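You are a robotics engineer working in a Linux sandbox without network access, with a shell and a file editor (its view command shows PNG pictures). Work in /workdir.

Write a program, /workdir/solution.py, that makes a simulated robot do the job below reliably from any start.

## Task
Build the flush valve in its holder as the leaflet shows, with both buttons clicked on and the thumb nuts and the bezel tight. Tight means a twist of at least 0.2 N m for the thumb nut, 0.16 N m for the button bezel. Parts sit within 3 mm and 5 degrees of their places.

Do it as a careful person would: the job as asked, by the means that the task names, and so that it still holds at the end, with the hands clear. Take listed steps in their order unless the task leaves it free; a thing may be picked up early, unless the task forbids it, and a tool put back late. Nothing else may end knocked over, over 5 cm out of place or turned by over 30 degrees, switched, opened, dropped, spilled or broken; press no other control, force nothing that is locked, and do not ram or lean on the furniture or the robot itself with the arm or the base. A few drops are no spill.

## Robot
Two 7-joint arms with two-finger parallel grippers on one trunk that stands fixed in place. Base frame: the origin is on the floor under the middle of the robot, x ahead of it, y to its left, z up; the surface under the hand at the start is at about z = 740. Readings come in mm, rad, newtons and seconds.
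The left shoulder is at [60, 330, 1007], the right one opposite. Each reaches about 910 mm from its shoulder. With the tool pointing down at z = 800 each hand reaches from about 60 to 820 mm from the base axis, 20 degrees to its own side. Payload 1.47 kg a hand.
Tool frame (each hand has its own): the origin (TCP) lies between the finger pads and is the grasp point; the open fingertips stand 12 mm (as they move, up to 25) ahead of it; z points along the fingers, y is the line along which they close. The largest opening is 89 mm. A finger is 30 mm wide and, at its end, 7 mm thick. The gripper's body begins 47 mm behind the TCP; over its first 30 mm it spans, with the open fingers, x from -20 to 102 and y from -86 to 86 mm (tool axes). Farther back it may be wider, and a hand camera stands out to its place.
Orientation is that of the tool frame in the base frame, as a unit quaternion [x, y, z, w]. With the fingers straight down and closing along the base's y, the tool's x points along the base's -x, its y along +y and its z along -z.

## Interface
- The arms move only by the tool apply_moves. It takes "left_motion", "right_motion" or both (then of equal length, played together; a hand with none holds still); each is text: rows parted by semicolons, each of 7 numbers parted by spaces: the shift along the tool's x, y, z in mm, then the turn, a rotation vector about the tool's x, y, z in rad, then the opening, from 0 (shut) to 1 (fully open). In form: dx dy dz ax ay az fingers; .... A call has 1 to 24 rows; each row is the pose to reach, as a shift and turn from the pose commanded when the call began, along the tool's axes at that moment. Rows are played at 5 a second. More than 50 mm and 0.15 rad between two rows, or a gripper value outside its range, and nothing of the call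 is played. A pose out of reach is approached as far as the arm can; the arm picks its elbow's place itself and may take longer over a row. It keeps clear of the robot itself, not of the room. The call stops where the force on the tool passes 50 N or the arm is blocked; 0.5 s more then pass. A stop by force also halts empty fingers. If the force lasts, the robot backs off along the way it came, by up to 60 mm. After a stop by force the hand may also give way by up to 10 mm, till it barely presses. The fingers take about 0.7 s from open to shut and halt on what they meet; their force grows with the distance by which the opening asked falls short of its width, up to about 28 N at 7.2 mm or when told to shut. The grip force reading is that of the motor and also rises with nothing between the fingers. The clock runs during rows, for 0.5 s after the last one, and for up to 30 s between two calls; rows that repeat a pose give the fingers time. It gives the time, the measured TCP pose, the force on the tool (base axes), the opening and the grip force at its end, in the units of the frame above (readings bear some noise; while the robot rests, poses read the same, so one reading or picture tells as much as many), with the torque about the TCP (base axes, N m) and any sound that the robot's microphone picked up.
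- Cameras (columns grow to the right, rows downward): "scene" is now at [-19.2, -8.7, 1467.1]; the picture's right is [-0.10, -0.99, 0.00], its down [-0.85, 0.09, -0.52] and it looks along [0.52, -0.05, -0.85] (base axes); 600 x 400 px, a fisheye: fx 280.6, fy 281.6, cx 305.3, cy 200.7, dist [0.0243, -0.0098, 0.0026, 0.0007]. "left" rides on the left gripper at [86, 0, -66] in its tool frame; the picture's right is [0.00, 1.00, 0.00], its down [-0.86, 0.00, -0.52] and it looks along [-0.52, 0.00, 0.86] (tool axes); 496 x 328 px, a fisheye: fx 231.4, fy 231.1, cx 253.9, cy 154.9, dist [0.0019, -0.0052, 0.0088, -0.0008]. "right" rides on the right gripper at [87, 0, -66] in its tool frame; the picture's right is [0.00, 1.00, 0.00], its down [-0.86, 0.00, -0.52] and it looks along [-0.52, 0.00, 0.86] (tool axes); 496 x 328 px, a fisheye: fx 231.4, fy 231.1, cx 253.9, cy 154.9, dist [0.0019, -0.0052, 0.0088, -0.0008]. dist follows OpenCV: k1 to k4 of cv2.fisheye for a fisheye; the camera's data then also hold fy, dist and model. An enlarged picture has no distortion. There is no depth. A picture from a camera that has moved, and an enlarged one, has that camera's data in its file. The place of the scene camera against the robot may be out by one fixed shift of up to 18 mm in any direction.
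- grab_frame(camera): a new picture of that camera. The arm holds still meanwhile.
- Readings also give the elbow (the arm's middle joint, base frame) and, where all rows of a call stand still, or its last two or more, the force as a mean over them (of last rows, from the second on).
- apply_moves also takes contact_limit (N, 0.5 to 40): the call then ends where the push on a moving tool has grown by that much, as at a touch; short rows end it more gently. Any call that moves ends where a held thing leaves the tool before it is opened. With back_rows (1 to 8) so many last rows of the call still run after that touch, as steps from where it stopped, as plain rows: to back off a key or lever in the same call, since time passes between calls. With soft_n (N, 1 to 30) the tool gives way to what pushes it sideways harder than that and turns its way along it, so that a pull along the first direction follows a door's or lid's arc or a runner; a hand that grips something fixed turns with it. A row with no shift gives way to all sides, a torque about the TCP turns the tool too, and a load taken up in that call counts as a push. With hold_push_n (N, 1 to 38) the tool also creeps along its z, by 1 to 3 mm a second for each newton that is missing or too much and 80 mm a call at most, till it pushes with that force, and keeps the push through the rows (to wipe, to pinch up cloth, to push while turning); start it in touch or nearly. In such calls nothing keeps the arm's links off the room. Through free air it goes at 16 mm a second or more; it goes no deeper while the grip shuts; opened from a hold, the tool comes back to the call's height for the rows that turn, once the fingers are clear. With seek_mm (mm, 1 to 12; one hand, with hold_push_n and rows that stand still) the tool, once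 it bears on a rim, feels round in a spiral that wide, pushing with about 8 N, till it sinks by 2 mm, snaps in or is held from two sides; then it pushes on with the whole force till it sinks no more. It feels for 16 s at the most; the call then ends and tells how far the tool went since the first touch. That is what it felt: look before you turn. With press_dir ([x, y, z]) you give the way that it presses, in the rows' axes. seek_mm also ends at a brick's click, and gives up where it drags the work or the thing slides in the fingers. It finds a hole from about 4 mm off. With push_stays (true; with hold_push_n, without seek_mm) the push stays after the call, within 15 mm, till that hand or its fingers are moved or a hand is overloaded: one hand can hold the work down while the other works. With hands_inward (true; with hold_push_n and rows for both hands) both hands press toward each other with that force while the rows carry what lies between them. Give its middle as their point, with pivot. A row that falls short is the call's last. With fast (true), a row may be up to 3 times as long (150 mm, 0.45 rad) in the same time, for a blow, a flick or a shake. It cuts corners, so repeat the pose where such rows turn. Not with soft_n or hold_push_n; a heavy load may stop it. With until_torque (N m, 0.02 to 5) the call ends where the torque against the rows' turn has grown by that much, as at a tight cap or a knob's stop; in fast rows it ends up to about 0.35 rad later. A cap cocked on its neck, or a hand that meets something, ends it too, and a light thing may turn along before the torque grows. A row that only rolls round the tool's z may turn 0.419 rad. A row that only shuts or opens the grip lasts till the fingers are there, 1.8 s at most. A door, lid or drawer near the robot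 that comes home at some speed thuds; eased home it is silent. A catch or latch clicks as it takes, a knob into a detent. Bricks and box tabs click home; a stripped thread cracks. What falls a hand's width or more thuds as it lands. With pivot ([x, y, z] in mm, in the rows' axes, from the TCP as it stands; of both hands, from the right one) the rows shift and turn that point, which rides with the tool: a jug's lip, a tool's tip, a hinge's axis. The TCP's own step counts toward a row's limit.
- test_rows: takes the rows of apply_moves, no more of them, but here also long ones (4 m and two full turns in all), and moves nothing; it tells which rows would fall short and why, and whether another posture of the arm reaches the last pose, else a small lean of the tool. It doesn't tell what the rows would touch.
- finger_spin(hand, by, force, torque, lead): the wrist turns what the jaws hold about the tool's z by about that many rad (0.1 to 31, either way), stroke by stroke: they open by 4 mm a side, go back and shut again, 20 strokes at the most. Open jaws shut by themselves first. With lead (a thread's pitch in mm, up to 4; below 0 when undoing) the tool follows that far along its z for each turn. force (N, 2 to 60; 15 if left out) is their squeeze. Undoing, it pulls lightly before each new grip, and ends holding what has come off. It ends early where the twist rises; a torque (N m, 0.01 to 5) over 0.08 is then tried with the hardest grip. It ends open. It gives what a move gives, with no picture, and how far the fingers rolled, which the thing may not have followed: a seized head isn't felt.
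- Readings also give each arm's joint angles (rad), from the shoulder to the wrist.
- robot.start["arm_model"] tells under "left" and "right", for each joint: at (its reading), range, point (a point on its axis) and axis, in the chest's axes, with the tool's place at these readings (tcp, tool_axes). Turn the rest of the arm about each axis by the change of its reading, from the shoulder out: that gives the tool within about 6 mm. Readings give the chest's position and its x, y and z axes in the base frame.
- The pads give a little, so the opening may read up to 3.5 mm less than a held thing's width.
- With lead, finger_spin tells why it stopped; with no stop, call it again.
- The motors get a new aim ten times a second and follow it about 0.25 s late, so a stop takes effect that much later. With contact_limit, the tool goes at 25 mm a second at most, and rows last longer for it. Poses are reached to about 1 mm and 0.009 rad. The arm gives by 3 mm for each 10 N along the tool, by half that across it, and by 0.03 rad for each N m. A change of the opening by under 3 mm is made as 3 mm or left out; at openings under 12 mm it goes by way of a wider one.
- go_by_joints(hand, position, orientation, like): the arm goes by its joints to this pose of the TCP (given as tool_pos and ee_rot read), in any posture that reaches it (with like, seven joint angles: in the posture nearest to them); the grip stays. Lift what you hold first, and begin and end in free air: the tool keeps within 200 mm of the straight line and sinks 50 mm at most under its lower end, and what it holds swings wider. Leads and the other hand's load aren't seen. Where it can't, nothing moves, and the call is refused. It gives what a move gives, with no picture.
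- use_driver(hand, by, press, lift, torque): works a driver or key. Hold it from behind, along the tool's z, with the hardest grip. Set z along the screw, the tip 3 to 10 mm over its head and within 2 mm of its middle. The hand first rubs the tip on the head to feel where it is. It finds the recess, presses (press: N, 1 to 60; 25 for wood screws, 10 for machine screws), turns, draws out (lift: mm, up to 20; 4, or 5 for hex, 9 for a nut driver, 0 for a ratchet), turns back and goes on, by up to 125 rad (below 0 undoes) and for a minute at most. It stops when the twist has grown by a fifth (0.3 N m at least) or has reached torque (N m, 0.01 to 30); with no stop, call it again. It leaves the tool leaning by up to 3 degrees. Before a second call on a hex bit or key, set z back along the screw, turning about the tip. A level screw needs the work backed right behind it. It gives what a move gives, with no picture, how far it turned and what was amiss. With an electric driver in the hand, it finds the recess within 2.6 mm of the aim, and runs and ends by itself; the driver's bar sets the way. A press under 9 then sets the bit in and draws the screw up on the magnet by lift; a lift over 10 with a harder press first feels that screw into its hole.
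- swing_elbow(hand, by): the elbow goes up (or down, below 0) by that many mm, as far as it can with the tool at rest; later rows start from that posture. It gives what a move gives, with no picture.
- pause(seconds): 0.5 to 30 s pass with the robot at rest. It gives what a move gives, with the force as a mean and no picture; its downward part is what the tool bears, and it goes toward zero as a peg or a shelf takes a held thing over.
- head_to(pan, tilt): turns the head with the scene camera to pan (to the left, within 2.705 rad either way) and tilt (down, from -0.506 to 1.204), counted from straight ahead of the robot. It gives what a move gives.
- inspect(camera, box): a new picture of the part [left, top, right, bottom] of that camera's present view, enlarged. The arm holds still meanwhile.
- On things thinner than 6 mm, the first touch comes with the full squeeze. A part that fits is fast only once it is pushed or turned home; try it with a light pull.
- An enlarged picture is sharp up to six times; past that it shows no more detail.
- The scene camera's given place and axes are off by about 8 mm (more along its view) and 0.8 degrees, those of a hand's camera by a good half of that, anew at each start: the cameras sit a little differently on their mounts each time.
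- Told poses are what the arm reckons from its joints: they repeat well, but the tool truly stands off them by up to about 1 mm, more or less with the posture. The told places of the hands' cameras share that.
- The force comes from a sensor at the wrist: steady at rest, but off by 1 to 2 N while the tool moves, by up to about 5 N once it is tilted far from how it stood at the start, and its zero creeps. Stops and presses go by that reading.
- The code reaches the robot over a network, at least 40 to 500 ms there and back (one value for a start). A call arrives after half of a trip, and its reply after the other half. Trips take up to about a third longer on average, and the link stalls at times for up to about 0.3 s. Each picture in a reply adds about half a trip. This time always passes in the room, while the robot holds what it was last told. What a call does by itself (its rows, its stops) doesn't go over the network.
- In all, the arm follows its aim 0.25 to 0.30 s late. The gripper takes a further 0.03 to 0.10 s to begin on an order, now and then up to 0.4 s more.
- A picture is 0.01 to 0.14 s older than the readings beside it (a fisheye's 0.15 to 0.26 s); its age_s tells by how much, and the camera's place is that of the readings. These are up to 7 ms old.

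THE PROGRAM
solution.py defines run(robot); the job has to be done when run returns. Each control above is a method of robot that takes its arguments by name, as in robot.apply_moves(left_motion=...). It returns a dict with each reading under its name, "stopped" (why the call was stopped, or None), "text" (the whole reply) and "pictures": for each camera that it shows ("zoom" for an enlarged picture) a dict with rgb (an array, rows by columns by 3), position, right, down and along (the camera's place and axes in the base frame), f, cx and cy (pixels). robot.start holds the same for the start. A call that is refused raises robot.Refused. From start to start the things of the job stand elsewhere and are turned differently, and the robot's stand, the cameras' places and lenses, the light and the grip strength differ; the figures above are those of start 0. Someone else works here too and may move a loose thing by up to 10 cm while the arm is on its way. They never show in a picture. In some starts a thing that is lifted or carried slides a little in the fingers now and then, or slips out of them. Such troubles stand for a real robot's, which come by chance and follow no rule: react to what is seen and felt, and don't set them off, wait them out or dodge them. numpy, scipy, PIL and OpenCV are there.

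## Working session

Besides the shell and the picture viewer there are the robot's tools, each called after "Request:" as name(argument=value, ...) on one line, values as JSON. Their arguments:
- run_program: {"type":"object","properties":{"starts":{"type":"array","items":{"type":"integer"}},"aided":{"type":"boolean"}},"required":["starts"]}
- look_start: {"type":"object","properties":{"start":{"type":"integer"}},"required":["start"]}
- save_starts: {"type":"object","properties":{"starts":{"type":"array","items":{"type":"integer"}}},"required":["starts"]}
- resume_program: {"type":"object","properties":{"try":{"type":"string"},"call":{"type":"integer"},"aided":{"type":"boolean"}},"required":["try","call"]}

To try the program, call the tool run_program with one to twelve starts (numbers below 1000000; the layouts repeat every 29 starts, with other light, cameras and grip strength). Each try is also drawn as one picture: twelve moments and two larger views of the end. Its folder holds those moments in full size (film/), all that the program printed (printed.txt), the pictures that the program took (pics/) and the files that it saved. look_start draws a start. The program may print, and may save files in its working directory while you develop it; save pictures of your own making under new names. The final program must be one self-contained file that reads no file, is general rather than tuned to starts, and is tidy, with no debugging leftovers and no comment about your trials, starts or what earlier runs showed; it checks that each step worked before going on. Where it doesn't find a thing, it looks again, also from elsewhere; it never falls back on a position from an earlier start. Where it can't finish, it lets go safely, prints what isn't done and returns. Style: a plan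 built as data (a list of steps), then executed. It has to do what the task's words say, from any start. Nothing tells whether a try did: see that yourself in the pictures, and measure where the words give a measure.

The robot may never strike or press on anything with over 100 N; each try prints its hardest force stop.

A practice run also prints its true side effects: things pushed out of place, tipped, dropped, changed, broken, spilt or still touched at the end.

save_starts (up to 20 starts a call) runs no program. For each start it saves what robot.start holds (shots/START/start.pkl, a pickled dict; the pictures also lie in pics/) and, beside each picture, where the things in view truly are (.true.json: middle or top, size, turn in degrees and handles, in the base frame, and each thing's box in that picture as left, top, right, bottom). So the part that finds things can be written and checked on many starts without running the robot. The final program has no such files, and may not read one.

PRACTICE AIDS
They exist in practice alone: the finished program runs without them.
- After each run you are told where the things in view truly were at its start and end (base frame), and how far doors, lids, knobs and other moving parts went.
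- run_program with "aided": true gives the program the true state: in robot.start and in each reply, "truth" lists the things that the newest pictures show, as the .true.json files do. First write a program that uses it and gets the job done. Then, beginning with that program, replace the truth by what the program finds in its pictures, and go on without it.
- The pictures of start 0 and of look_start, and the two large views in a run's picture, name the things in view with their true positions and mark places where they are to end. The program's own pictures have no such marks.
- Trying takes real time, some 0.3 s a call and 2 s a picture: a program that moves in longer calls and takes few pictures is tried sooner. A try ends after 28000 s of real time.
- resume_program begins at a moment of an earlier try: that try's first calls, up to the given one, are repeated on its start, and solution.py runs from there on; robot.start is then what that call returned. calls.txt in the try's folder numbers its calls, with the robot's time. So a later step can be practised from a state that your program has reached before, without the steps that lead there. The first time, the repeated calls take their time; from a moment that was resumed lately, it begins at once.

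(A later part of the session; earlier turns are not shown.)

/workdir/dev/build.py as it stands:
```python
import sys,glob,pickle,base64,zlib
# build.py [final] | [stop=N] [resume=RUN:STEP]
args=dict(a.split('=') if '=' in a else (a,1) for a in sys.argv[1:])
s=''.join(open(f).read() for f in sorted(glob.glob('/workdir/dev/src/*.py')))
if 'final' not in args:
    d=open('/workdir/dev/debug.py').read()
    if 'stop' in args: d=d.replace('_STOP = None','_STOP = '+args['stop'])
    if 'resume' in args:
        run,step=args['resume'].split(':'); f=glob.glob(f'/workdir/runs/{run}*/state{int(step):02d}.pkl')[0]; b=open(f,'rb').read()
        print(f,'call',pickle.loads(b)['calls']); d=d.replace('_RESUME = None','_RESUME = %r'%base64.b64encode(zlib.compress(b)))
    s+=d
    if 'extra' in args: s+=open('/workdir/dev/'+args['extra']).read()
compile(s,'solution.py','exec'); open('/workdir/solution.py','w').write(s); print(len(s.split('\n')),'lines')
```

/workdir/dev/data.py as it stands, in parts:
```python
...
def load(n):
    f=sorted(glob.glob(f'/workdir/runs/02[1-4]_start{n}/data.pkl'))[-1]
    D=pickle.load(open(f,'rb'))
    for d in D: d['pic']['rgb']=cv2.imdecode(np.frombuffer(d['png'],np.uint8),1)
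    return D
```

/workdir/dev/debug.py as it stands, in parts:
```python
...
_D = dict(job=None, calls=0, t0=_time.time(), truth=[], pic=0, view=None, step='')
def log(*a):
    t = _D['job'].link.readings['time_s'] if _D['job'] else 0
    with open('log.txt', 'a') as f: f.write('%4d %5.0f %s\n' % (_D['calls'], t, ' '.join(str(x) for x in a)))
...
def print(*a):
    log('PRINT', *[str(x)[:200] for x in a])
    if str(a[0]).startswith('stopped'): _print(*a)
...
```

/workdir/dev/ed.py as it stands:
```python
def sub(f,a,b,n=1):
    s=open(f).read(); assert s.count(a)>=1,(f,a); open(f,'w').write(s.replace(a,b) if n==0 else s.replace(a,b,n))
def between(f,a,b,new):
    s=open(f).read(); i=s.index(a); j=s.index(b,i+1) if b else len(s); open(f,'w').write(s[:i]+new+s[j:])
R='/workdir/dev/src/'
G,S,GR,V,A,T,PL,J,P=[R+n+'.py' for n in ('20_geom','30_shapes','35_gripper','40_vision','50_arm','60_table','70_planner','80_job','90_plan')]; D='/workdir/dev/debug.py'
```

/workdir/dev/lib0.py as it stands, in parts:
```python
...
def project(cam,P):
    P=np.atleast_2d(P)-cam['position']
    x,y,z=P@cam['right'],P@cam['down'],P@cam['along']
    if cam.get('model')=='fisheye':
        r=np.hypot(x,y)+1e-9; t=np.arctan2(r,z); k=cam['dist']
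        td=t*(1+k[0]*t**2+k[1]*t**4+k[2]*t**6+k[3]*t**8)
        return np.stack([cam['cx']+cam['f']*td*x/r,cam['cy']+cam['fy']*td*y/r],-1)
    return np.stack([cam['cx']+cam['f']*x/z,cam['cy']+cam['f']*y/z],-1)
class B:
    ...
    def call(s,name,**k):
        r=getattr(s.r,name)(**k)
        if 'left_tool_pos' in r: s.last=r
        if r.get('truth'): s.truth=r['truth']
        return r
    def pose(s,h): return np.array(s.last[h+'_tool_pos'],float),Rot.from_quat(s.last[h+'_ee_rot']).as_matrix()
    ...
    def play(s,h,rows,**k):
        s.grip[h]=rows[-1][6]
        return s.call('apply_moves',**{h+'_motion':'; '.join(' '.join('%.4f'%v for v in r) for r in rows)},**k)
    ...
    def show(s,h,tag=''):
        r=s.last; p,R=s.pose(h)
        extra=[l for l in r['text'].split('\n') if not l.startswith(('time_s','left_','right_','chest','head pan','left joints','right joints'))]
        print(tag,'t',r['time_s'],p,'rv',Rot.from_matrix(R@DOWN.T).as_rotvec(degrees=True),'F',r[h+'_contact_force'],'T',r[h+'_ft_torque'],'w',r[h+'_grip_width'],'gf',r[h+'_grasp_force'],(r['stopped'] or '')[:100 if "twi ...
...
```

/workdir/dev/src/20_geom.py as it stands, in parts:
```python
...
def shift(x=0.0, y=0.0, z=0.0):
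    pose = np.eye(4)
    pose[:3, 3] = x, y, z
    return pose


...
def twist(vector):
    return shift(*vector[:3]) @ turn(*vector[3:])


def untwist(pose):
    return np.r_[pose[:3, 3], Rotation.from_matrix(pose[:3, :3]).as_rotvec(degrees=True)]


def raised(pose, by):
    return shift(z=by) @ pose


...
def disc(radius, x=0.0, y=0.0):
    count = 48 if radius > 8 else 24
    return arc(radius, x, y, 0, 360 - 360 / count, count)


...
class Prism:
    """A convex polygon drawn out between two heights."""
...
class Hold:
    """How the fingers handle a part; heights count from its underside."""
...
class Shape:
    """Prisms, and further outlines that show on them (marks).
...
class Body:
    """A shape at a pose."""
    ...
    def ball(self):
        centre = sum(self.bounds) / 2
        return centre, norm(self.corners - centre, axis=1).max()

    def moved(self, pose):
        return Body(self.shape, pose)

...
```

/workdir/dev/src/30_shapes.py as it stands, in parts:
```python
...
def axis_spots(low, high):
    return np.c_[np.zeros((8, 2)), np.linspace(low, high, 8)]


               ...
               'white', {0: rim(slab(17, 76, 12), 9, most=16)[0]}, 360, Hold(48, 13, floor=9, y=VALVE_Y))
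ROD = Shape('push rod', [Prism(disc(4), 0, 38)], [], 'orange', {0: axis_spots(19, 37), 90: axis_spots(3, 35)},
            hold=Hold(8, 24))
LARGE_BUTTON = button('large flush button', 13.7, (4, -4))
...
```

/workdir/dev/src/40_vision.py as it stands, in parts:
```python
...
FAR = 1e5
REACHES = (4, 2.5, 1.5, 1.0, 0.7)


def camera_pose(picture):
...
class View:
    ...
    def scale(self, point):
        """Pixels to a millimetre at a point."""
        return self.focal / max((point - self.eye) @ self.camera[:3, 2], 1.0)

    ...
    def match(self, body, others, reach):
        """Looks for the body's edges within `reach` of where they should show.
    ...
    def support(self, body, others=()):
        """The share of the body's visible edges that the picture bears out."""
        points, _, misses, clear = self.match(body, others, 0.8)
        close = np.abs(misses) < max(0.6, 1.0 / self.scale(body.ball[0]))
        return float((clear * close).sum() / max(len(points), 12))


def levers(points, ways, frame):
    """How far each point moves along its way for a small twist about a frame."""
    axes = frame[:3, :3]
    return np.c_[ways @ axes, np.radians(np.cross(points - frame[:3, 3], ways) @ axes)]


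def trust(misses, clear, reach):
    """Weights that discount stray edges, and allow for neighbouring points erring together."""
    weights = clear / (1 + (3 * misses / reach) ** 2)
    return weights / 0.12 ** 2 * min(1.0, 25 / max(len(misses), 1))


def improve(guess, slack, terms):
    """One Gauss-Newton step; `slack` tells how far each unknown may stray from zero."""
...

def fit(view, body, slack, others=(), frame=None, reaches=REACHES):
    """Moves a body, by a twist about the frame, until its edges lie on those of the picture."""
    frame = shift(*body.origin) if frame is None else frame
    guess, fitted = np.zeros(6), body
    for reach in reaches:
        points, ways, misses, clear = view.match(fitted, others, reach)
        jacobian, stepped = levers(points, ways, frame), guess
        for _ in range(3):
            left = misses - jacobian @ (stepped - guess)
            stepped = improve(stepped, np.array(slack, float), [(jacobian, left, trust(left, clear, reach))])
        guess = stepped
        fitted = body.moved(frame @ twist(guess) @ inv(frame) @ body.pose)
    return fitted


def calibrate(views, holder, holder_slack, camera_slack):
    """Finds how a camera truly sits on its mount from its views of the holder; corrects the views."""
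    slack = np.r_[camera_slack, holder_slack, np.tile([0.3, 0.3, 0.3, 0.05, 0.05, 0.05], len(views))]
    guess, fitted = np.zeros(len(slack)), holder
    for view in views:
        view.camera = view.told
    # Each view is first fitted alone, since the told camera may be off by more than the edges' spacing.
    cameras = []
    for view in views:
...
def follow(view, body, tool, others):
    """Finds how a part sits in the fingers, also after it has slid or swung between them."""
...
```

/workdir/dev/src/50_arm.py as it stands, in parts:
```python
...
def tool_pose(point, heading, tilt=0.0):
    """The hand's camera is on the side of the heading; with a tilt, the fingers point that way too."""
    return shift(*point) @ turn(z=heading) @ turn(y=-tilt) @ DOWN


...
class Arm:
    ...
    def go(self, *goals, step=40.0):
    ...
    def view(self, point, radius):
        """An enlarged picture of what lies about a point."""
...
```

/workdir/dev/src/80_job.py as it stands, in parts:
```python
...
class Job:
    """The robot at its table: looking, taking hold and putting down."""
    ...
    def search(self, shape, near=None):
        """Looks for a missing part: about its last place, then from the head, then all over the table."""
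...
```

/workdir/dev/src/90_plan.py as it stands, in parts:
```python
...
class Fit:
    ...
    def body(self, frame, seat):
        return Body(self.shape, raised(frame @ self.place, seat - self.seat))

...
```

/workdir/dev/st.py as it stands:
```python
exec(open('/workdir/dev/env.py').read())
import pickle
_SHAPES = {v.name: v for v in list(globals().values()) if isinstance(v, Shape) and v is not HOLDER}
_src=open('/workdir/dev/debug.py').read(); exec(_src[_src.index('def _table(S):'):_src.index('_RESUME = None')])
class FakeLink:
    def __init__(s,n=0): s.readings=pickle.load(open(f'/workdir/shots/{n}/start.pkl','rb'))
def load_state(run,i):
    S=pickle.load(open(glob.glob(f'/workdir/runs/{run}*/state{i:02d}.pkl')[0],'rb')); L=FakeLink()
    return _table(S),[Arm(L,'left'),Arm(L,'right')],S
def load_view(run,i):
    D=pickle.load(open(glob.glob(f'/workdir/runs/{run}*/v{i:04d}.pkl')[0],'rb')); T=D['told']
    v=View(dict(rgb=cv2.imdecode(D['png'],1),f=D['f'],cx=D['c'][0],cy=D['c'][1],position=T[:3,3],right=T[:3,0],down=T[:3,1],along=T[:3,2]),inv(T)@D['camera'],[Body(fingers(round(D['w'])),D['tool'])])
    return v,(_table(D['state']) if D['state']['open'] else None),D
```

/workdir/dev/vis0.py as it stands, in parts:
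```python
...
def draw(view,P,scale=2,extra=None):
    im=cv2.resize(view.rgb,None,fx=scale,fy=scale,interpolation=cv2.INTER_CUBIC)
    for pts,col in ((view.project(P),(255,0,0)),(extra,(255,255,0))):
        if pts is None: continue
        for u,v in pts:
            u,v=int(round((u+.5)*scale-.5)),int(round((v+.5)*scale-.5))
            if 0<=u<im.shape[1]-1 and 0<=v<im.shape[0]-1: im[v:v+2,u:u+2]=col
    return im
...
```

View /tmp/t.png

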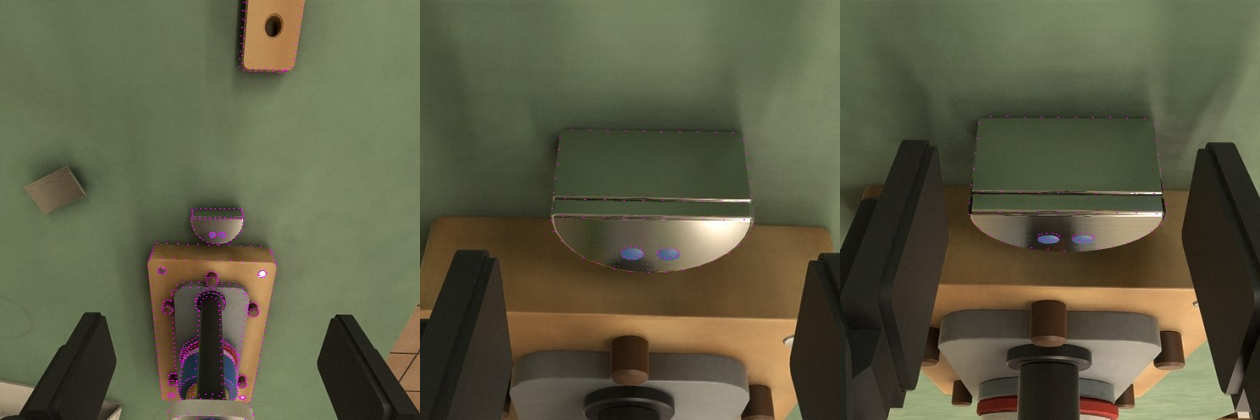

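```bash
cd /workdir; grep -n "push rod" runs/030_start1/log.txt | awk '$2>=517 && $2<=560' | cut -c1-220; cat > /tmp/r1.py <<'E'
exec(open('/workdir/dev/st.py').read())
ims=[]
for run,n in (('030_start1',531),('030_start1',541),('030_start1',545),('030_start13',527)):
    try: v,t,D=load_view(run+'/',n) if 0 else load_view(run,n)
    except Exception as e: print(run,n,e); continue
    print(v.rgb.shape, v.focal)
    ims.append(v.rgb)
show(ims,size=450)
E
ls runs/030_start1/v05* | tr '\n' ' '
```

```text
208: 517  1073 STEP 15 put a push rod into the bridge real 2522
211: 524  1086   refresh push rod [ 563.9 -165.1  744. ] rot[-0.  0.  0.] r0.75 truth [565.0, -166.0, 763.0] y-90.0 t0 z744.0
214: 529  1091   spot push rod [ 564.7 -166.4  744. ] rot[ 0. -0.  0.] r0.97
215: 533  1096   spot push rod [ 564.8 -166.7  744. ] rot[ 0. -0.  0.] r0.94
216: 541  1106   held push rod [588.6 116.  933.6] rot[ 8.5  9.1 15.5] r0.95 d [ -3.6   0.4   7.9   1.2 -12.1  -0. ] truth [595.0, 112.0, 960.0] y-75.0 t1 z941.0
218: 545  1110   held push rod [597.1 110.  915.6] rot[-1.6 -0.9 15.6] r0.95 d [ 4.  -0.3 -3.  -0.6  1.5 -0. ] truth [596.0, 112.0, 939.0] y-75.0 t12 z919.0
222: 551  1118   held push rod [591.5 113.1 917.3] rot[ 1.4  2.2 15.6] r0.95 d [-0.7 -0.1 -0.7 -0.3 -2.5 -0. ] truth [592.0, 113.0, 940.0] y-75.0 t10 z921.0
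228: 560  1136   held push rod [592.2 112.3 918.1] rot[ 1.7 -0.6 16.1] r0.94 d [ 0.6  0.2 -1.2  0.4 -0.8  0. ] truth [591.0, 113.0, 940.0] y-75.0 t13 z920.0
runs/030_start1/v0500.pkl runs/030_start1/v0516.pkl runs/030_start1/v0524.pkl runs/030_start1/v0529.pkl runs/030_start1/v0533.pkl runs/030_start1/v0541.pkl runs/030_start1/v0545.pkl runs/030_start1/v0551.pkl runs/030_start1/v0560.pkl runs/030_start1/v0569.pkl runs/030_start1/v0581.pkl runs/030_start1/v0590.pkl runs/030_start1/v0595.pkl runs/030_start1/v0599.pkl 
```

```bash
cd /workdir; cat > /tmp/r1.py <<'E'
exec(open('/workdir/dev/st.py').read())
ims=[]
for run,n in (('030_start1',529),('030_start1',533),('030_start1',541),('030_start13',527)):
    v,t,D=load_view(run,n)
    tr=min([x for x in D['truth'] if x['name']=='push rod'],key=lambda x:norm(np.array(x['centre'])-D['tool'][:3,3]))
    c=v.project(np.array(tr['centre'],float)); s=v.scale(np.array(tr['centre'],float)); h=int(26*s)
    print(v.rgb.shape, v.focal, s, tr)
    im=np.pad(v.rgb,((h,h),(h,h),(0,0)))[int(c[1]):int(c[1])+2*h,int(c[0])+h//3:int(c[0])+2*h-h//3]
    im=np.uint8(255*(im/255.)**0.55)
    ims.append(cv2.resize(im,(400,600),interpolation=cv2.INTER_CUBIC))
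show(ims)
E
python /tmp/r1.py
```

```text
(496, 496, 3) 944.9 6.277078099200702 {'name': 'push rod', 'centre': [565.0, -166.0, 763.0], 'size': [8.0, 8.0, 38.0], 'yaw': -90.0, 'tilt': 0, 'foot_top_z': [744.0, 782.0]}
(496, 496, 3) 775.0 6.047430058452409 {'name': 'push rod', 'centre': [565.0, -166.0, 763.0], 'size': [8.0, 8.0, 38.0], 'yaw': -90.0, 'tilt': 0, 'foot_top_z': [744.0, 782.0]}
(496, 496, 3) 445.2 3.477102492349519 {'name': 'push rod', 'centre': [595.0, 112.0, 960.0], 'size': [8.0, 8.0, 38.0], 'yaw': -75.0, 'tilt': 1, 'foot_top_z': [941.0, 979.0]}
(496, 496, 3) 401.9 3.1615460227946217 {'name': 'push rod', 'centre': [596.0, -37.0, 933.0], 'size': [8.0, 8.0, 38.0], 'yaw': -60.0, 'tilt': 1, 'foot_top_z': [914.0, 952.0]}
```

View /tmp/t.png

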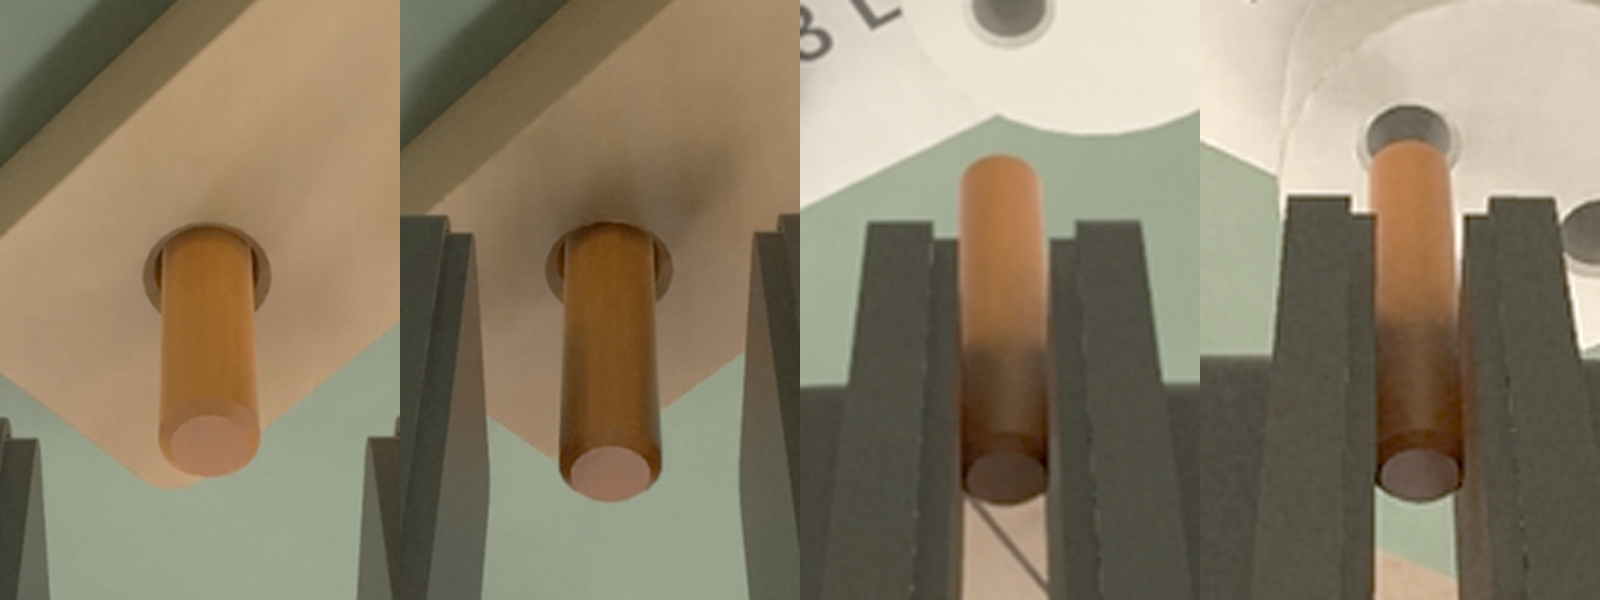

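```bash
cd /workdir; cat > /tmp/r2.py <<'E'
exec(open('/workdir/dev/st.py').read())
import re
def cases(kind,name):
    out=[]
    for d in sorted(glob.glob('/workdir/runs/030*/')):
        for l in open(d+'log.txt'):
            if l[11:].strip().startswith(kind+' '+name): out.append((d.split('/')[-2],int(l[:4]),l))
    return out
def rod(c,r): return Shape('push rod',[Prism(disc(4),c,38-c),Prism(disc(r),0,38)],[],'orange',ROD.rests,hold=ROD.hold)
V=[]
for run,n,l in cases('spot','push rod'):
    if '744' not in l: continue
    D=pickle.load(open(f'/workdir/runs/{run}/v{n:04d}.pkl','rb'))
    v,t,D=load_view(run+'/../'+run,n)
    xyz=[float(x) for x in re.search(r'\[(.*?)\]',l).group(1).split()]
    V.append((v,xyz))
print(len(V))
for c in (1,1.5,2,2.5):
  for r in (2.6,2.8,3,3.2):
    e=[]
    for v,xyz in V:
        b=fit(v,Body(rod(c,r),shift(*xyz)),(2,2,0,0,0,0),reaches=(2,1.5,1,.7,.5))
        p,w,m,cl=v.match(b,(),0.6); k=p[:,2]>777
        e.append(((cl*(abs(m)<.2))[k].mean()))
    print(c,r,round(np.mean(e),3),end=' | ')
  print()
E
python /tmp/r2.py
```

```text
14
1 2.6 0.486 | 1 2.8 0.747 | 1 3 0.871 | 1 3.2 0.78 | 
1.5 2.6 0.597 | 1.5 2.8 0.59 | 1.5 3 0.725 | 1.5 3.2 0.675 | 
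2 2.6 0.502 | 2 2.8 0.465 | 2 3 0.614 | 2 3.2 0.543 | 
2.5 2.6 0.394 | 2.5 2.8 0.466 | 2.5 3 0.656 | 2.5 3.2 0.558 | 
```

```bash
cd /workdir; cat >> dev/st.py <<'E'
import re
def cases(kind,name='',runs=('027','029','03')):
    out=[]
    for d in sorted(sum((glob.glob(f'/workdir/runs/{r}*/') for r in runs),[])):
        for l in open(d+'log.txt'):
            if l[11:].strip().startswith(kind+' ') and name in l and glob.glob(d+'v%04d.pkl'%int(l[:4])): r=d.split('/')[-2]; out.append((r,int(l[:4]),l))
    return out
def truth_of(D,b):
    c=[t for t in D['truth'] if t['name']==b.shape.name]
    return min(c,key=lambda t:norm(np.array(t['centre'])-b.ball[0])) if c else None
E
sed -i "s#glob.glob(f'/workdir/runs/{run}\*/v{i:04d}.pkl')\[0\]#sorted(glob.glob(f'/workdir/runs/{run}*/v{i:04d}.pkl'),key=len)[0]#; s#glob.glob(f'/workdir/runs/{run}\*/state{i:02d}.pkl')\[0\]#sorted(glob.glob(f'/workdir/runs/{run}*/state{i:02d}.pkl'),key=len)[0]#" dev/st.py
python - <<'E'
exec(open('/workdir/dev/ed.py').read())
sub(S,"""ROD = Shape('push rod', [Prism(disc(4), 0, 38)], [], 'orange', {0: axis_spots(19, 37), 90: axis_spots(3, 35)},
            hold=Hold(8, 24))""","""ROD = Shape('push rod', [Prism(disc(4), 1, 37), Prism(disc(3), 0, 38)], [], 'orange',
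            {0: axis_spots(19, 37), 90: axis_spots(3, 35)}, hold=Hold(8, 24))""")
between(V,"def fit(view","def calibrate",'''def fit(view, body, slack, others=(), frame=None, reaches=REACHES):
    """Moves a body, by a twist about the frame, until its edges lie on those of the picture.

    A seventh unknown lets blur and shadow swell its outline, which would otherwise pass for nearness.
    """
    frame = shift(*body.origin) if frame is None else frame
    guess, fitted = np.zeros(7), body
    for reach in reaches:
        points, ways, misses, clear = view.match(fitted, others, reach)
        outward = np.sign(((points - fitted.ball[0]) * ways).sum(1))
        jacobian, stepped = np.c_[levers(points, ways, frame), outward], guess
        for _ in range(3):
            left = misses - jacobian @ (stepped - guess)
            stepped = improve(stepped, np.r_[slack, SWELL], [(jacobian, left, trust(left, clear, reach))])
        guess = stepped
        fitted = body.moved(frame @ twist(guess[:6]) @ inv(frame) @ body.pose)
    return fitted


''')
sub(V,"REACHES = (4, 2.5, 1.5, 1.0, 0.7)\n","REACHES = (4, 2.5, 1.5, 1.0, 0.7)\nSWELL = 0.15\n")
E
cat > /tmp/r3.py <<'E'
exec(open('/workdir/dev/st.py').read())
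from collections import defaultdict
C=[]; last=None
for run,n,l in cases('held'):
    v,t,D=load_view(run,n)
    ld=[a['load'] for a in D['state']['arms'] if a['load']][0]
    b=Body(_SHAPES[ld[0]],D['tool']@ld[1]); tr=truth_of(D,b)
    first=not(last and last[0]==run and n-last[1]<12); last=(run,n)
    if tr and first: C.append((run,n,v,b,D['tool'],tr))
print(len(C))
def ev(tag,f):
    R=defaultdict(list)
    for run,n,v,b,tool,tr in C:
        r=f(v,b,tool); c=r.ball[0]
        R[b.shape.name].append(np.r_[tool[:3,:3].T@(c-tr['centre']),tool[:3,:3].T@(r.middle-b.middle),(tool[:3,:3].T@untwist(r.pose@inv(b.pose))[3:])[1],v.support(r)])
    print(tag)
    for k,a in R.items(): a=np.array(a); print('  %-20s n%2d err'%(k,len(a)),a[:,[0,2]].mean(0).round(1),a[:,[0,2]].std(0).round(1),'chg',a[:,[3,4,5,6]].mean(0).round(1),a[:,[3,4,5,6]].std(0).round(1),'sup',a[:,7].min().round(2))
ev('prior',lambda v,b,t:b)
ev('swell',lambda v,b,t:follow(v,b,t,()))
SWELL=1e-3
ev('noswell',lambda v,b,t:follow(v,b,t,()))
E
python /tmp/r3.py
```

```text
Traceback (most recent call last):
  File "/tmp/r3.py", line 5, in <module>
    v,t,D=load_view(run,n)
          ~~~~~~~~~^^^^^^^
  File "<string>", line 13, in load_view
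  File "<string>", line 4, in _table
AttributeError: 'MakeRoom' object has no attribute 'shape'
```

```bash
cd /workdir; sed -i "s/runs=('027','029','03')/runs=('03','04','05')/" dev/st.py; python /tmp/r3.py
```

```text
78
prior
  valve seal           n 6 err [-0.4  0.3] [0.5 0.3] chg [ 0.  0.  0. -0.] [0. 0. 0. 0.] sup 0.76
  overflow tube        n 6 err [-0.3  0.4] [0.4 0.3] chg [0. 0. 0. 0.] [0. 0. 0. 0.] sup 0.62
  large float          n 6 err [-0.1  0.2] [0.4 0.3] chg [0. 0. 0. 0.] [0. 0. 0. 0.] sup 0.86
  float collar         n12 err [-0.3 -0. ] [0.5 0.5] chg [ 0.  0.  0. -0.] [0. 0. 0. 0.] sup 0.66
  small float          n 5 err [0.  0.5] [0.8 1.4] chg [0. 0. 0. 0.] [0. 0. 0. 0.] sup 0.33
  column spacer        n17 err [-0.1  0.4] [0.5 0.9] chg [0. 0. 0. 0.] [0. 0. 0. 0.] sup 0.44
  valve bridge         n 4 err [-0.5  0. ] [0.4 0.4] chg [ 0.  0.  0. -0.] [0. 0. 0. 0.] sup 0.54
  thumb nut            n 8 err [-0.6  0.5] [1.1 1.1] chg [0. 0. 0. 0.] [0. 0. 0. 0.] sup 0.42
  push rod             n 8 err [0.8 0.4] [0.4 0.8] chg [0. 0. 0. 0.] [0. 0. 0. 0.] sup 0.43
  large flush button   n 1 err [-1.1  0.1] [0. 0.] chg [0. 0. 0. 0.] [0. 0. 0. 0.] sup 0.75
  small flush button   n 3 err [-0.9  0.2] [0.4 0.6] chg [ 0.  0.  0. -0.] [0. 0. 0. 0.] sup 0.75
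  button bezel         n 2 err [0.3 0.2] [0.2 0.1] chg [0. 0. 0. 0.] [0. 0. 0. 0.] sup 0.89
swell
  valve seal           n 6 err [0. 0.] [0.4 0.4] chg [ 0.4  0.2 -0.3  0.5] [0.4 0.3 0.4 0.3] sup 0.87
  overflow tube        n 6 err [-0.1 -0.1] [0.3 0.4] chg [ 0.1  0.1 -0.5  0.1] [0.4 0.5 0.4 0.2] sup 0.93
  large float          n 6 err [-0.2  0.2] [0.4 0.3] chg [-0.  -0.2 -0.  -0.4] [0.3 0.3 0.3 0.2] sup 0.93
  float collar         n12 err [-0.6  0.3] [0.6 0.5] chg [-0.3  0.2  0.4 -0.2] [0.5 0.4 0.5 0.9] sup 0.91
  small float          n 5 err [-0.3  0.2] [0.5 0.4] chg [-0.4  0.2 -0.3 -0.1] [0.3 0.3 1.3 0.7] sup 0.93
  column spacer        n17 err [-0.8  0.7] [0.6 0.6] chg [-0.7  0.1  0.4  0.3] [0.6 0.4 1.  0.4] sup 0.77
  valve bridge         n 4 err [-0.1 -0.1] [0.2 0.1] chg [ 0.3  0.  -0.1 -0. ] [0.3 0.5 0.3 0.1] sup 0.92
  thumb nut            n 8 err [-0.  -0.3] [0.4 0.8] chg [ 0.6  0.1 -0.7  0.8] [1.  0.4 1.1 0.2] sup 0.9
  push rod             n 8 err [-0.7  0.6] [1.  0.3] chg [-1.4  0.3  0.3  0.6] [0.8 0.3 0.5 0.6] sup 0.77
  large flush button   n 1 err [-0.8 -0. ] [0. 0.] chg [ 0.1  0.9 -0.1  0.2] [0. 0. 0. 0.] sup 0.97
  small flush button   n 3 err [-0.4 -0. ] [0.6 0.4] chg [ 0.5  0.2 -0.2 -0.1] [0.5 0.8 0.7 1. ] sup 0.97
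  button bezel         n 2 err [ 0.9 -0.2] [0.4 0.1] chg [ 0.6  0.  -0.3  1. ] [0.3 0.1 0.  0.1] sup 0.94
noswell
  valve seal           n 6 err [-0.1  0.2] [0.4 0.5] chg [ 0.2  0.2 -0.2  0.5] [0.4 0.3 0.4 0.3] sup 0.91
  overflow tube        n 6 err [-0.2  0.1] [0.3 0.4] chg [-0.   0.1 -0.3  0.1] [0.5 0.5 0.3 0.2] sup 0.93
  large float          n 6 err [-0.4  0.4] [0.3 0.3] chg [-0.3 -0.2  0.2 -0.2] [0.2 0.3 0.3 0.4] sup 0.93
  float collar         n12 err [-1.   0.7] [0.5 0.5] chg [-0.7  0.2  0.7 -0.1] [0.4 0.4 0.5 0.9] sup 0.9
  small float          n 5 err [-0.6  0.4] [0.6 0.4] chg [-0.6  0.2 -0.1  0.2] [0.4 0.3 1.4 0.6] sup 0.93
  column spacer        n17 err [-0.4  0.2] [0.5 0.6] chg [-0.3  0.1 -0.2  0.2] [0.4 0.4 0.8 0.5] sup 0.75
  valve bridge         n 4 err [-0.2 -0. ] [0.2 0.1] chg [ 0.2  0.  -0.1  0. ] [0.3 0.5 0.3 0.1] sup 0.9
  thumb nut            n 8 err [-0.8  0.6] [0.3 0.8] chg [-0.3  0.1  0.1  0.9] [1.  0.4 1.2 0.3] sup 0.92
  push rod             n 8 err [-0.7  0.6] [1.2 0.3] chg [-1.4  0.3  0.2  0.4] [1.1 0.3 0.8 0.6] sup 0.8
  large flush button   n 1 err [-1.3  0.4] [0. 0.] chg [-0.3  0.9  0.3  0.3] [0. 0. 0. 0.] sup 0.99
  small flush button   n 3 err [-0.3 -0.2] [0.5 0.3] chg [ 0.7  0.2 -0.4 -0.1] [0.4 0.8 0.6 1. ] sup 0.97
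  button bezel         n 2 err [ 0.8 -0.1] [0.4 0. ] chg [ 0.6  0.  -0.2  1.1] [0.2 0.1 0.  0.1] sup 0.94
```

```bash
cd /workdir; cat > /tmp/r4.py <<'E'
exec(open('/workdir/dev/st.py').read())
last=None; ims=[]
for run,n,l in cases('held'):
    first=not(last and last[0]==run and n-last[1]<12); last=(run,n)
    if not first: continue
    v,t,D=load_view(run,n)
    ld=[a['load'] for a in D['state']['arms'] if a['load']][0]; tool=D['tool']
    b=Body(_SHAPES[ld[0]],tool@ld[1]); tr=truth_of(D,b)
    r=follow(v,b,tool,()); d=tool[:3,:3].T@(r.middle-b.middle)
    if b.shape is ROD or norm(d)>2:
        print(run,n,b.shape.name,'prior',tool[:3,:3].T@(b.middle-tr['centre']),'new',tool[:3,:3].T@(r.middle-tr['centre']),'sw %.1f'%(tool[:3,:3].T@untwist(r.pose@inv(b.pose))[3:])[1],tr['tilt'],'%.2f %.2f'%(v.support(b),r.rating))
    if b.shape is ROD:
        im=draw(v,[b],3,col=(0,255,255)); im=draw(v,[r],3,im=im); c=(v.project(b.middle)*3).astype(int); ims.append(np.uint8(255*(im[max(c[1]-220,0):c[1]+220,c[0]-90:c[0]+90]/255.)**.6))
show(ims)
E
python /tmp/r4.py
```

```text
030_start1 541 push rod prior [ 0.08 -0.38 -0.  ] new [-1.54 -0.08  0.44] sw 0.4 1 0.43 0.91
030_start1 581 push rod prior [1.03 0.28 2.25] new [1.61 0.17 1.3 ] sw -0.8 13 0.76 0.77
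030_start13 523 push rod prior [ 1.33 -0.08  0.31] new [-0.33  0.69  0.75] sw 1.0 1 0.56 0.92
030_start13 559 push rod prior [ 0.47  0.51 -0.2 ] new [-1.75  0.91  0.2 ] sw 0.8 1 0.50 0.97
030_start3 385 column spacer prior [ 0.01  0.5  -0.2 ] new [-1.41  0.88  1.28] sw 0.4 1 0.82 0.89
030_start3 450 column spacer prior [-0.51  0.61  3.6 ] new [0.47 0.9  0.55] sw -1.1 1 0.67 0.77
030_start3 594 thumb nut prior [-0.6   0.26  3.2 ] new [-0.06  0.52 -0.11] sw 1.0 0 0.42 0.97
030_start3 653 push rod prior [ 0.59  0.71 -0.1 ] new [-1.    0.6   0.36] sw 0.4 0 0.57 0.96
030_start3 689 push rod prior [ 0.66 -0.07  0.5 ] new [-0.36  0.17  0.4 ] sw 0.4 0 0.70 0.91
030_start4 406 thumb nut prior [-3.31 -0.2  -0.29] new [-0.62 -0.85 -2.26] sw 0.7 0 0.68 0.90
030_start4 521 push rod prior [ 1.18 -0.66 -0.2 ] new [-0.95  0.04  0.74] sw 1.5 0 0.53 0.97
030_start4 557 push rod prior [ 0.76 -0.31  0.3 ] new [-1.03  0.24  0.77] sw 0.8 1 0.51 0.92
030_start9 236 small float prior [ 1.   -0.39  3.27] new [ 0.36 -0.52  0.5 ] sw 1.1 1 0.33 0.97
```

View /tmp/t.png

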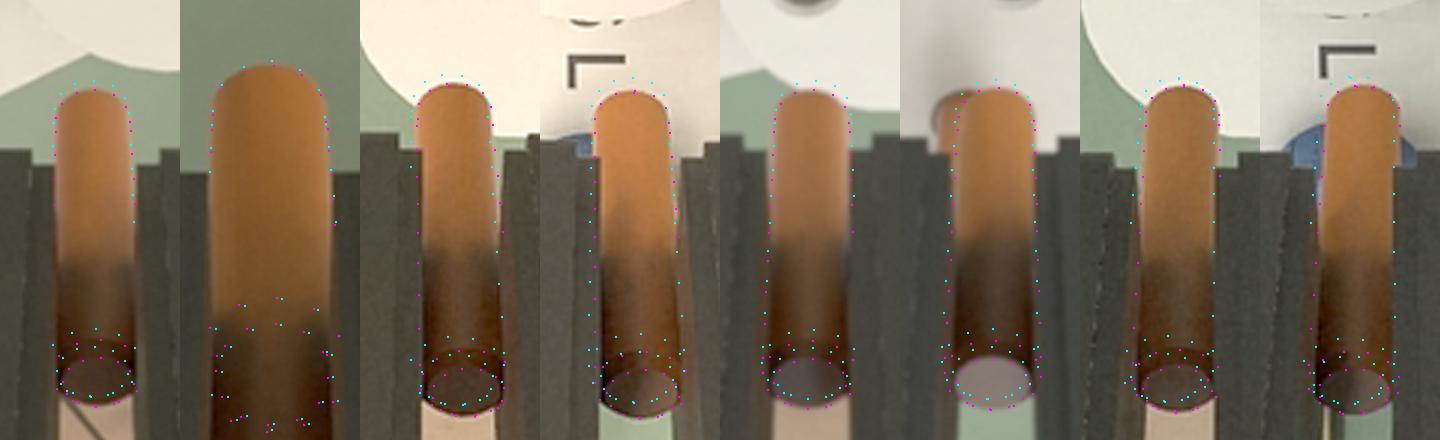

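```bash
cd /workdir; for x in "5 213 250" "1 188 204"; do set -- $x; echo "== $1"; (awk -v a=$2 -v b=$3 '$1>=a && $1<=b' runs/030_start$1/log.txt | grep -E "held|slide|sight|PRINT" | cut -c1-190;  awk -v a=$2 -v b=$3 '$1>=a && $1<=b' runs/030_start$1/moves.txt | grep -E "contact|hold" | cut -c1-170) | sort -n -s -k1,1; done
```

```text
== 5
 213   283   held float collar [594.6  99.4 918.2] rot[  0.1   0.  -29.7] r0.99 d [-0.4  0.5  0.5 -0.2 -0.5  0. ] truth [596.0, 99.0, 926.0] y32.0 t0 z919.0
 213   283   sight overflow tube [594.2  99.8 884. ] yaw 0.2 sup 0.86
 217   285   held float collar [594.5 100.  888.7] rot[ -0.5   0.4 -29.9] r1.00 d [-0.2  0.1  0.2 -0.  -0.6  0. ] truth [595.0, 100.0, 897.0] y32.0 t0 z889.0
 217   285   sight overflow tube [594.9  99.8 884. ] yaw 0.2 sup 0.83
 221   294   slide False err [-0.4  0.3 -0.7] bottom [594.9  99.9 828.5] F [-0.2, -0.1, 0.0]
 221 l n27 aim [591.5  97.8 849.9] h30 t15.9 got [591.6  98.  858.9] h30 t15.8 F[-0.2, -0.1, 0.0] w38.0/29.7 {'contact_limit': 6.0}
 224   297   held float collar [594.8 100.5 895.4] rot[ -0.7   0.9 -29.9] r0.76 d [ 0.6 -0.4 -1.1  0.  -1.2  0. ] truth [596.0, 101.0, 903.0] y32.0 t0 z895.0
 224   297   sight overflow tube [595.9 100.5 884. ] yaw 0.2 sup 0.34
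 227   303   slide False err [ 0.   0.3 -0.6] bottom [596.4 100.5 845.8] F [-0.2, 0.3, 0.6]
 227 l n27 aim [592.   98.  848.6] h30 t17.1 got [592.4  97.9 874.9] h30 t17.2 F[-0.2, 0.3, 0.6] w38.0/29.7 {'contact_limit': 6.0}
 230   306   held float collar [596.8 100.8 894. ] rot[  2.3  -2.3 -29.8] r0.76 d [-0.1  0.1  0.   0.1  3.   0. ] truth [597.0, 101.0, 901.0] y32.0 t1 z893.0
 230   306   sight overflow tube [595.8 102.  884. ] yaw 0.2 sup 0.57
 233   313   slide False err [-0.7  0.2 -0.3] bottom [596.  101.5 845.9] F [-0.3, 0.3, 0.7]
 233 l n27 aim [593.  100.2 848.9] h30 t14.1 got [593.2  99.7 875.3] h30 t14.0 F[-0.3, 0.3, 0.7] w38.0/29.7 {'contact_limit': 6.0}
 236   316   held float collar [595.1 102.5 893. ] rot[  1.4  -1.6 -29.8] r0.73 d [-0.6 -0.   0.7 -0.2  2.1 -0. ] truth [596.0, 103.0, 901.0] y33.0 t0 z893.0
 236   316   sight overflow tube [595.3 102.8 884. ] yaw 0.2 sup 0.41
 240   324   slide False err [ 0.4 -0.2  0.3] bottom [595.7 103.  829.2] F [0.4, 0.9, 0.8]
 240 l n28 aim [593.6 101.6 849.8] h30 t11.9 got [593.8 101.7 859.5] h30 t12.2 F[0.4, 0.9, 0.8] w38.0/29.7 {'contact_limit': 6.0}
 241   327 PRINT put the first collar on the tube: the float collar does not go on
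 246   333   held float collar [409.1 -87.1 790.1] rot[ -1.1   5.  -89.7] r0.78 d [ 0.8  0.3 -0.4  0.2 -4.5  0. ] truth [410.0, -88.0, 798.0] y-27.0 t4 z789.0
 248   336 PRINT stopped: the left arm was stopped on its way
 248   336 PRINT not done: put the first collar on the tube; put the small float on the tube; put the second collar on the tube; put a spacer on its column; put a spacer on its column; put t
== 1
 190   282   held float collar [592.6 101.8 888.8] rot[  0.1   0.4 -29.7] r1.00 d [-0.1 -0.   0.1 -0.2  0.   0. ] truth [594.0, 101.0, 897.0] y171.0 t1 z889.0
 190   282   sight overflow tube [593.5 101.  884. ] yaw 0.0 sup 1.00
 193   288   slide False err [-0.1  0.4  0.7] bottom [594.3 100.5 871.1] F [1.2, 0.1, -0.2]
 193 l n28 aim [594.3 100.9 846.3] h-30 t-0.3 got [594.8 100.4 897.9] h-30 t0.3 F[1.2, 0.1, -0.2] w37.1/29.7 {'contact_limit': 6.0}
 196   290   held float collar [592.4 102.1 895.8] rot[  3.9  11.8 -29.6] r0.94 d [  0.5   0.1  -1.3   0.3 -12.2  -0.1] truth [595.0, 101.0, 903.0] y169.0 t11 z891.0
 196   290   sight overflow tube [593. 101. 884.] yaw 0.0 sup 0.78
 200   300   slide True err [-0.2  0.3  0.1] bottom [594.  100.7 821. ] F [-0.3, -0.4, 3.1]
 200 l n28 aim [590.2 103.3 844.7] h-30 t11.9 got [591.2 102.8 846.2] h-30 t11.8 F[-0.3, -0.4, 3.1] w37.1/29.7 {'contact_limit': 6.0}
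 204   304 PRINT done: put the first collar on the tube
```

```bash
cd /workdir; grep -h "slide" runs/030_start*/log.txt | grep -E "8(1[89]|2[0-9]|5[4-9])\.[0-9]?\]" | cut -c1-120 | head -30; echo; for s in 1 3 4 13 9; do grep -h "slide" runs/030_start$s/log.txt | grep -E " 7(7[5-9]|8[5-7])\.[0-9 ]?\]" | cut -c1-120; done
```

```text
 269   386   slide True err [-0.4 -0.4  0.2] bottom [594.2 100.7 855.9] F [0.5, 0.6, -0.2]
 185   254   slide True err [-0.3 -0.   0.2] bottom [596.4 -47.8 819.5] F [-0.6, -2.7, -0.4]
 269   349   slide True err [0.4 0.5 0.3] bottom [596.  -47.8 856.9] F [-0.7, -0.2, 0.3]
 254   348   slide True err [-0.   0.7 -0.7] bottom [545.3 150.4 855.8] F [-0.1, -0.6, 0.9]
 181   264   slide True err [-0.1  0.3 -0.3] bottom [595.4  51.  819.4] F [-0.3, 0.3, 0.4]
 271   376   slide True err [ 0.   0.4 -0.3] bottom [594.5  50.7 855.9] F [-0.4, -0.5, -0.2]
 221   294   slide False err [-0.4  0.3 -0.7] bottom [594.9  99.9 828.5] F [-0.2, -0.1, 0.0]
 240   324   slide False err [ 0.4 -0.2  0.3] bottom [595.7 103.  829.2] F [0.4, 0.9, 0.8]
 209   346   slide True err [ 0.1 -0.3 -0.7] bottom [696.9 148.8 819.2] F [-0.4, -0.1, 0.2]
 311   486   slide True err [-0.3 -0.5 -0.2] bottom [697.5 146.9 855.6] F [0.2, 0.0, 0.2]

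  76   144   slide True err [-0.5  0.2  0.6] bottom [593.3 100.1 779.6] F [2.8, -1.7, 0.7]
 124   202   slide True err [0.3 0.1 0.1] bottom [593.6 101.3 787.3] F [0.3, -0.4, -0.5]
 305   435   slide True err [ 0.5 -0.5 -0.1] bottom [592.7 163.6 777.9] F [0.9, 0.2, -0.3]
 342   490   slide False err [-0.5 -0.5 -0.5] bottom [593.5  27.4 785.8] F [-0.2, -1.1, 0.8]
 350   509   slide False err [-0.1 -0.2  0.9] bottom [593.9  28.1 785.9] F [-0.3, -0.4, 0.4]
 358   529   slide True err [-0.2  0.8 -0.6] bottom [594.9  27.3 776.7] F [0.0, -0.1, 0.2]
  77   130   slide True err [ 0.4  0.2 -0.3] bottom [543.9 150.1 779.5] F [0.9, -0.2, 0.7]
 112   171   slide True err [-0.3  0.1  0.2] bottom [544.3 150.  787.5] F [-0.1, 0.2, 0.0]
 290   396   slide True err [-0.9  0.1 -0.5] bottom [544.8 212.  777.7] F [0.2, -0.2, 0.6]
 327   449   slide False err [-0.  -0.   0.6] bottom [546.   78.8 786.4] F [0.0, 0.1, -0.5]
 335   468   slide False err [ 0.6 -0.4 -0.1] bottom [545.4  78.1 786.2] F [0.1, 0.6, -0.2]
 343   487   slide False err [ 0.6 -0.8 -0.8] bottom [545.6  78.5 786.5] F [-0.2, 0.3, 0.3]
 351   507   slide False err [0.6 0.9 1. ] bottom [545.6  77.6 786.4] F [0.2, 0.4, -0.1]
 394   570   slide False err [ 0.3 -0.1 -0.1] bottom [545.7  78.3 785.6] F [-0.6, 0.1, 0.8]
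 402   589   slide False err [-0.3 -0.2  0.1] bottom [546.3  77.4 785.7] F [-0.8, -0.2, 0.7]
 410   608   slide False err [-0.6  0.1 -0.1] bottom [544.4  78.  785.6] F [-0.4, 0.0, 1.0]
 418   628   slide False err [-0.5  0.2  0.4] bottom [544.9  77.1 785.2] F [-0.4, -0.2, 0.8]
 459   684   slide False err [-0.4 -0.1 -0.1] bottom [545.9  77.8 785.8] F [-1.6, 0.2, 0.8]
 475   723   slide True err [-0.1  0.2  0.1] bottom [545.4  77.  777.4] F [-0.2, -0.1, 0.5]
  76   135   slide True err [ 0.9  0.3 -0.3] bottom [595.2  51.6 779.9] F [2.4, -1.9, 0.9]
 110   175   slide True err [-0.   0.4 -0.7] bottom [594.8  51.2 787.5] F [-0.2, 0.3, -0.4]
 307   420   slide True err [-0.  -0.4 -0. ] bottom [595.3 111.4 777.7] F [0.1, 0.0, -0.8]
 343   467   slide True err [0.6 0.5 0.5] bottom [593.  -21.9 777.3] F [0.0, -0.3, -0.6]
 113   168   slide True err [-0.3  0.7 -1. ] bottom [594.2 -48.9 787.2] F [-0.1, -0.3, -0.5]
 307   401   slide True err [-0.4 -0.7 -0. ] bottom [595.8  12.6 778. ] F [-0.3, -2.7, 0.9]
 343   445   slide True err [-0.9 -0.4  0.5] bottom [ 597.3 -122.1  778.2] F [-0.1, -0.9, -0.5]
 137   239   slide True err [-1.   1.2 -0.2] bottom [694.1 149.5 787.3] F [0.0, -0.2, -0.3]
 347   538   slide True err [0.6 0.8 0.5] bottom [697.2 211.  777.3] F [-1.0, -0.2, 0.0]
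```

```bash
cd /workdir; cat dev/x1.py | head -30; awk '$1>=215 && $1<=223' runs/030_start5/moves.txt | cut -c1-170; sed -n '217,222p' runs/030_start5/calls.txt;  awk '$1>=322 && $1<=329' runs/030_start3/moves.txt | cut -c1-170; sed -n '323,328p' runs/030_start3/calls.txt
```

```text
def run(robot):
    job = Job(robot, Counter()); out = open('exp.txt', 'w'); rng = np.random.default_rng(1)
    for arm, goal in ((job.arms[0], tool_pose((595, 0, 1000), -30)), (job.arms[1], tool_pose((560, 60, 1000), 60, 15))):
        for a in job.arms: job.park(a)
        arm.go(goal); R = arm.pose[:3, :3]; zero = arm.pose[:3, 3].copy(); cmd = np.zeros(3)
        def mv(d, n, hold=0, **k):
            nonlocal cmd
            rows = [' '.join('%.4f' % v for v in (*(R.T @ d * min(1, (i + 1) / n)), 0, 0, 0, 1)) for i in range(n + hold)]
            job.link.call('apply_moves', **{arm.side + '_motion': '; '.join(rows)}, **k); cmd = cmd + d
            return arm.pose[:3, 3] - zero - cmd
        for name, n, hold, k in (('fast1', 1, 0, {}), ('n3', 3, 0, {}), ('n8', 8, 0, {}), ('n3hold', 3, 4, {}), ('cl', 3, 0, dict(contact_limit=6))):
            E = []
            for t in range(7):
                lat = np.r_[rng.uniform(-1, 1, 2) - cmd[:2], 12]
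                e0 = mv(lat, 2); e1 = mv(np.array([0, 0, -6.]), n, hold, **k); e2 = mv(np.array([0, 0, -3.]), max(1, n // 2), hold, **k); e3 = mv(np.array([0, 0, -3.]), max(1, n // 2), hold, **k)
                E.append(np.r_[e0, e1, e2, e3])
            E = np.array(E); out.write('%s %s\n mean %s\n std  %s\n' % (arm.side, name, np.array2string(E.mean(0), precision=2), np.array2string(E.std(0), precision=2)))
        for n in (1, 4):
            for t in range(8):
                d = np.r_[rng.uniform(-1, 1, 2) - cmd[:2], 0]; b = arm.pose[:3, 3].copy(); e = mv(d, n)
                out.write('lat n%d cmd %s moved %s err %s\n' % (n, np.array2string(d, precision=2), arm.pose[:3, 3] - b, np.array2string(e, precision=2)))
 215 l n1 aim [591.   97.9 919.2] h30 t15.2 got [591.3  98.3 919. ] h30 t15.2 F[0.2, 0.1, 0.2] w38.0/29.7 
 218 l n1 aim [591.4  97.9 919.4] h30 t15.9 got [591.3  98.4 919. ] h30 t15.9 F[0.2, -0.1, 0.0] w38.0/29.7 
 219 l n1 aim [591.4  97.9 917.4] h30 t15.9 got [591.1  98.1 916.7] h30 t15.9 F[-0.1, 0.1, 0.2] w38.0/29.7 
 221 l n27 aim [591.5  97.8 849.9] h30 t15.9 got [591.6  98.  858.9] h30 t15.8 F[-0.2, -0.1, 0.0] w38.0/29.7 {'contact_limit': 6.0}
 222 l n9 aim [591.6  98.  924.4] h30 t15.8 got [591.4  98.2 924.8] h30 t15.9 F[-0.2, -0.4, -0.4] w38.0/29.7 
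217 285.4 s inspect
218 286.3 s apply_moves
219 287.1 s apply_moves
220 292.1 s apply_moves
221 293.6 s apply_moves
222 295.9 s apply_moves
 323 r n1 aim [ 543.    75.9 1016.1] h46 t14.5 got [ 543.3   76.  1016.7] h46 t14.6 F[-0.1, 0.6, -0.2] w25.6/18.0 
 324 r n1 aim [ 543.    75.9 1014.1] h46 t14.5 got [ 543.3   76.1 1014.7] h46 t14.3 F[0.2, 0.6, -0.3] w25.6/18.0 
 327 r n51 aim [543.1  76.  888.1] h46 t14.5 got [543.4  76.4 897. ] h46 t14.7 F[0.0, 0.1, -0.5] w25.6/18.0 {'contact_limit': 6.0}
 328 r n16 aim [ 543.4   76.4 1021.1] h46 t14.7 got [ 543.8   76.9 1021.3] h46 t14.7 F[0.4, 0.6, -0.2] w25.6/18.0 
323 436.2 s apply_moves
324 437.1 s apply_moves
325 442.1 s apply_moves
326 447.2 s apply_moves
327 449.1 s apply_moves
328 453.1 s apply_moves
```

```bash
cd /workdir; cat > dev/x2.py <<'E'

def run(robot):
    r = robot.grab_frame(camera='left'); r2 = robot.grab_frame(camera='right')
    robot.start['pictures'] = dict(left=r['pictures']['left'], right=r2['pictures']['right'])
    job = Job(robot, Counter()); arm = job.arms[0]
    start = arm.pose.copy()
    for k in range(1, 24):
        arm.play([raised(start, -3 * k)]); R = job.link.readings
        log(arm.pose[:3, 3], R['left_contact_force'], R['left_ft_torque'], [(t['name'][:6], t['centre'], t['tilt']) for t in _D['truth'] if t['name'] in ('float collar', 'overflow tube') and t['centre'][2] > 800])
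        if R['left_contact_force'][2] > 14: break
    job.link.call('inspect', camera='left', box=[150, 60, 350, 260])
    other = job.arms[1]
    other.go(tool_pose((480, -150, 1000), 60, 60), tool_pose((520, -70, 830), 65, 75))
    job.link.call('pause', seconds=0.5)
    job.link.call('inspect', camera='right', box=[120, 0, 380, 240])
E
python dev/build.py extra=x2.py
```

```text
1956 lines
```

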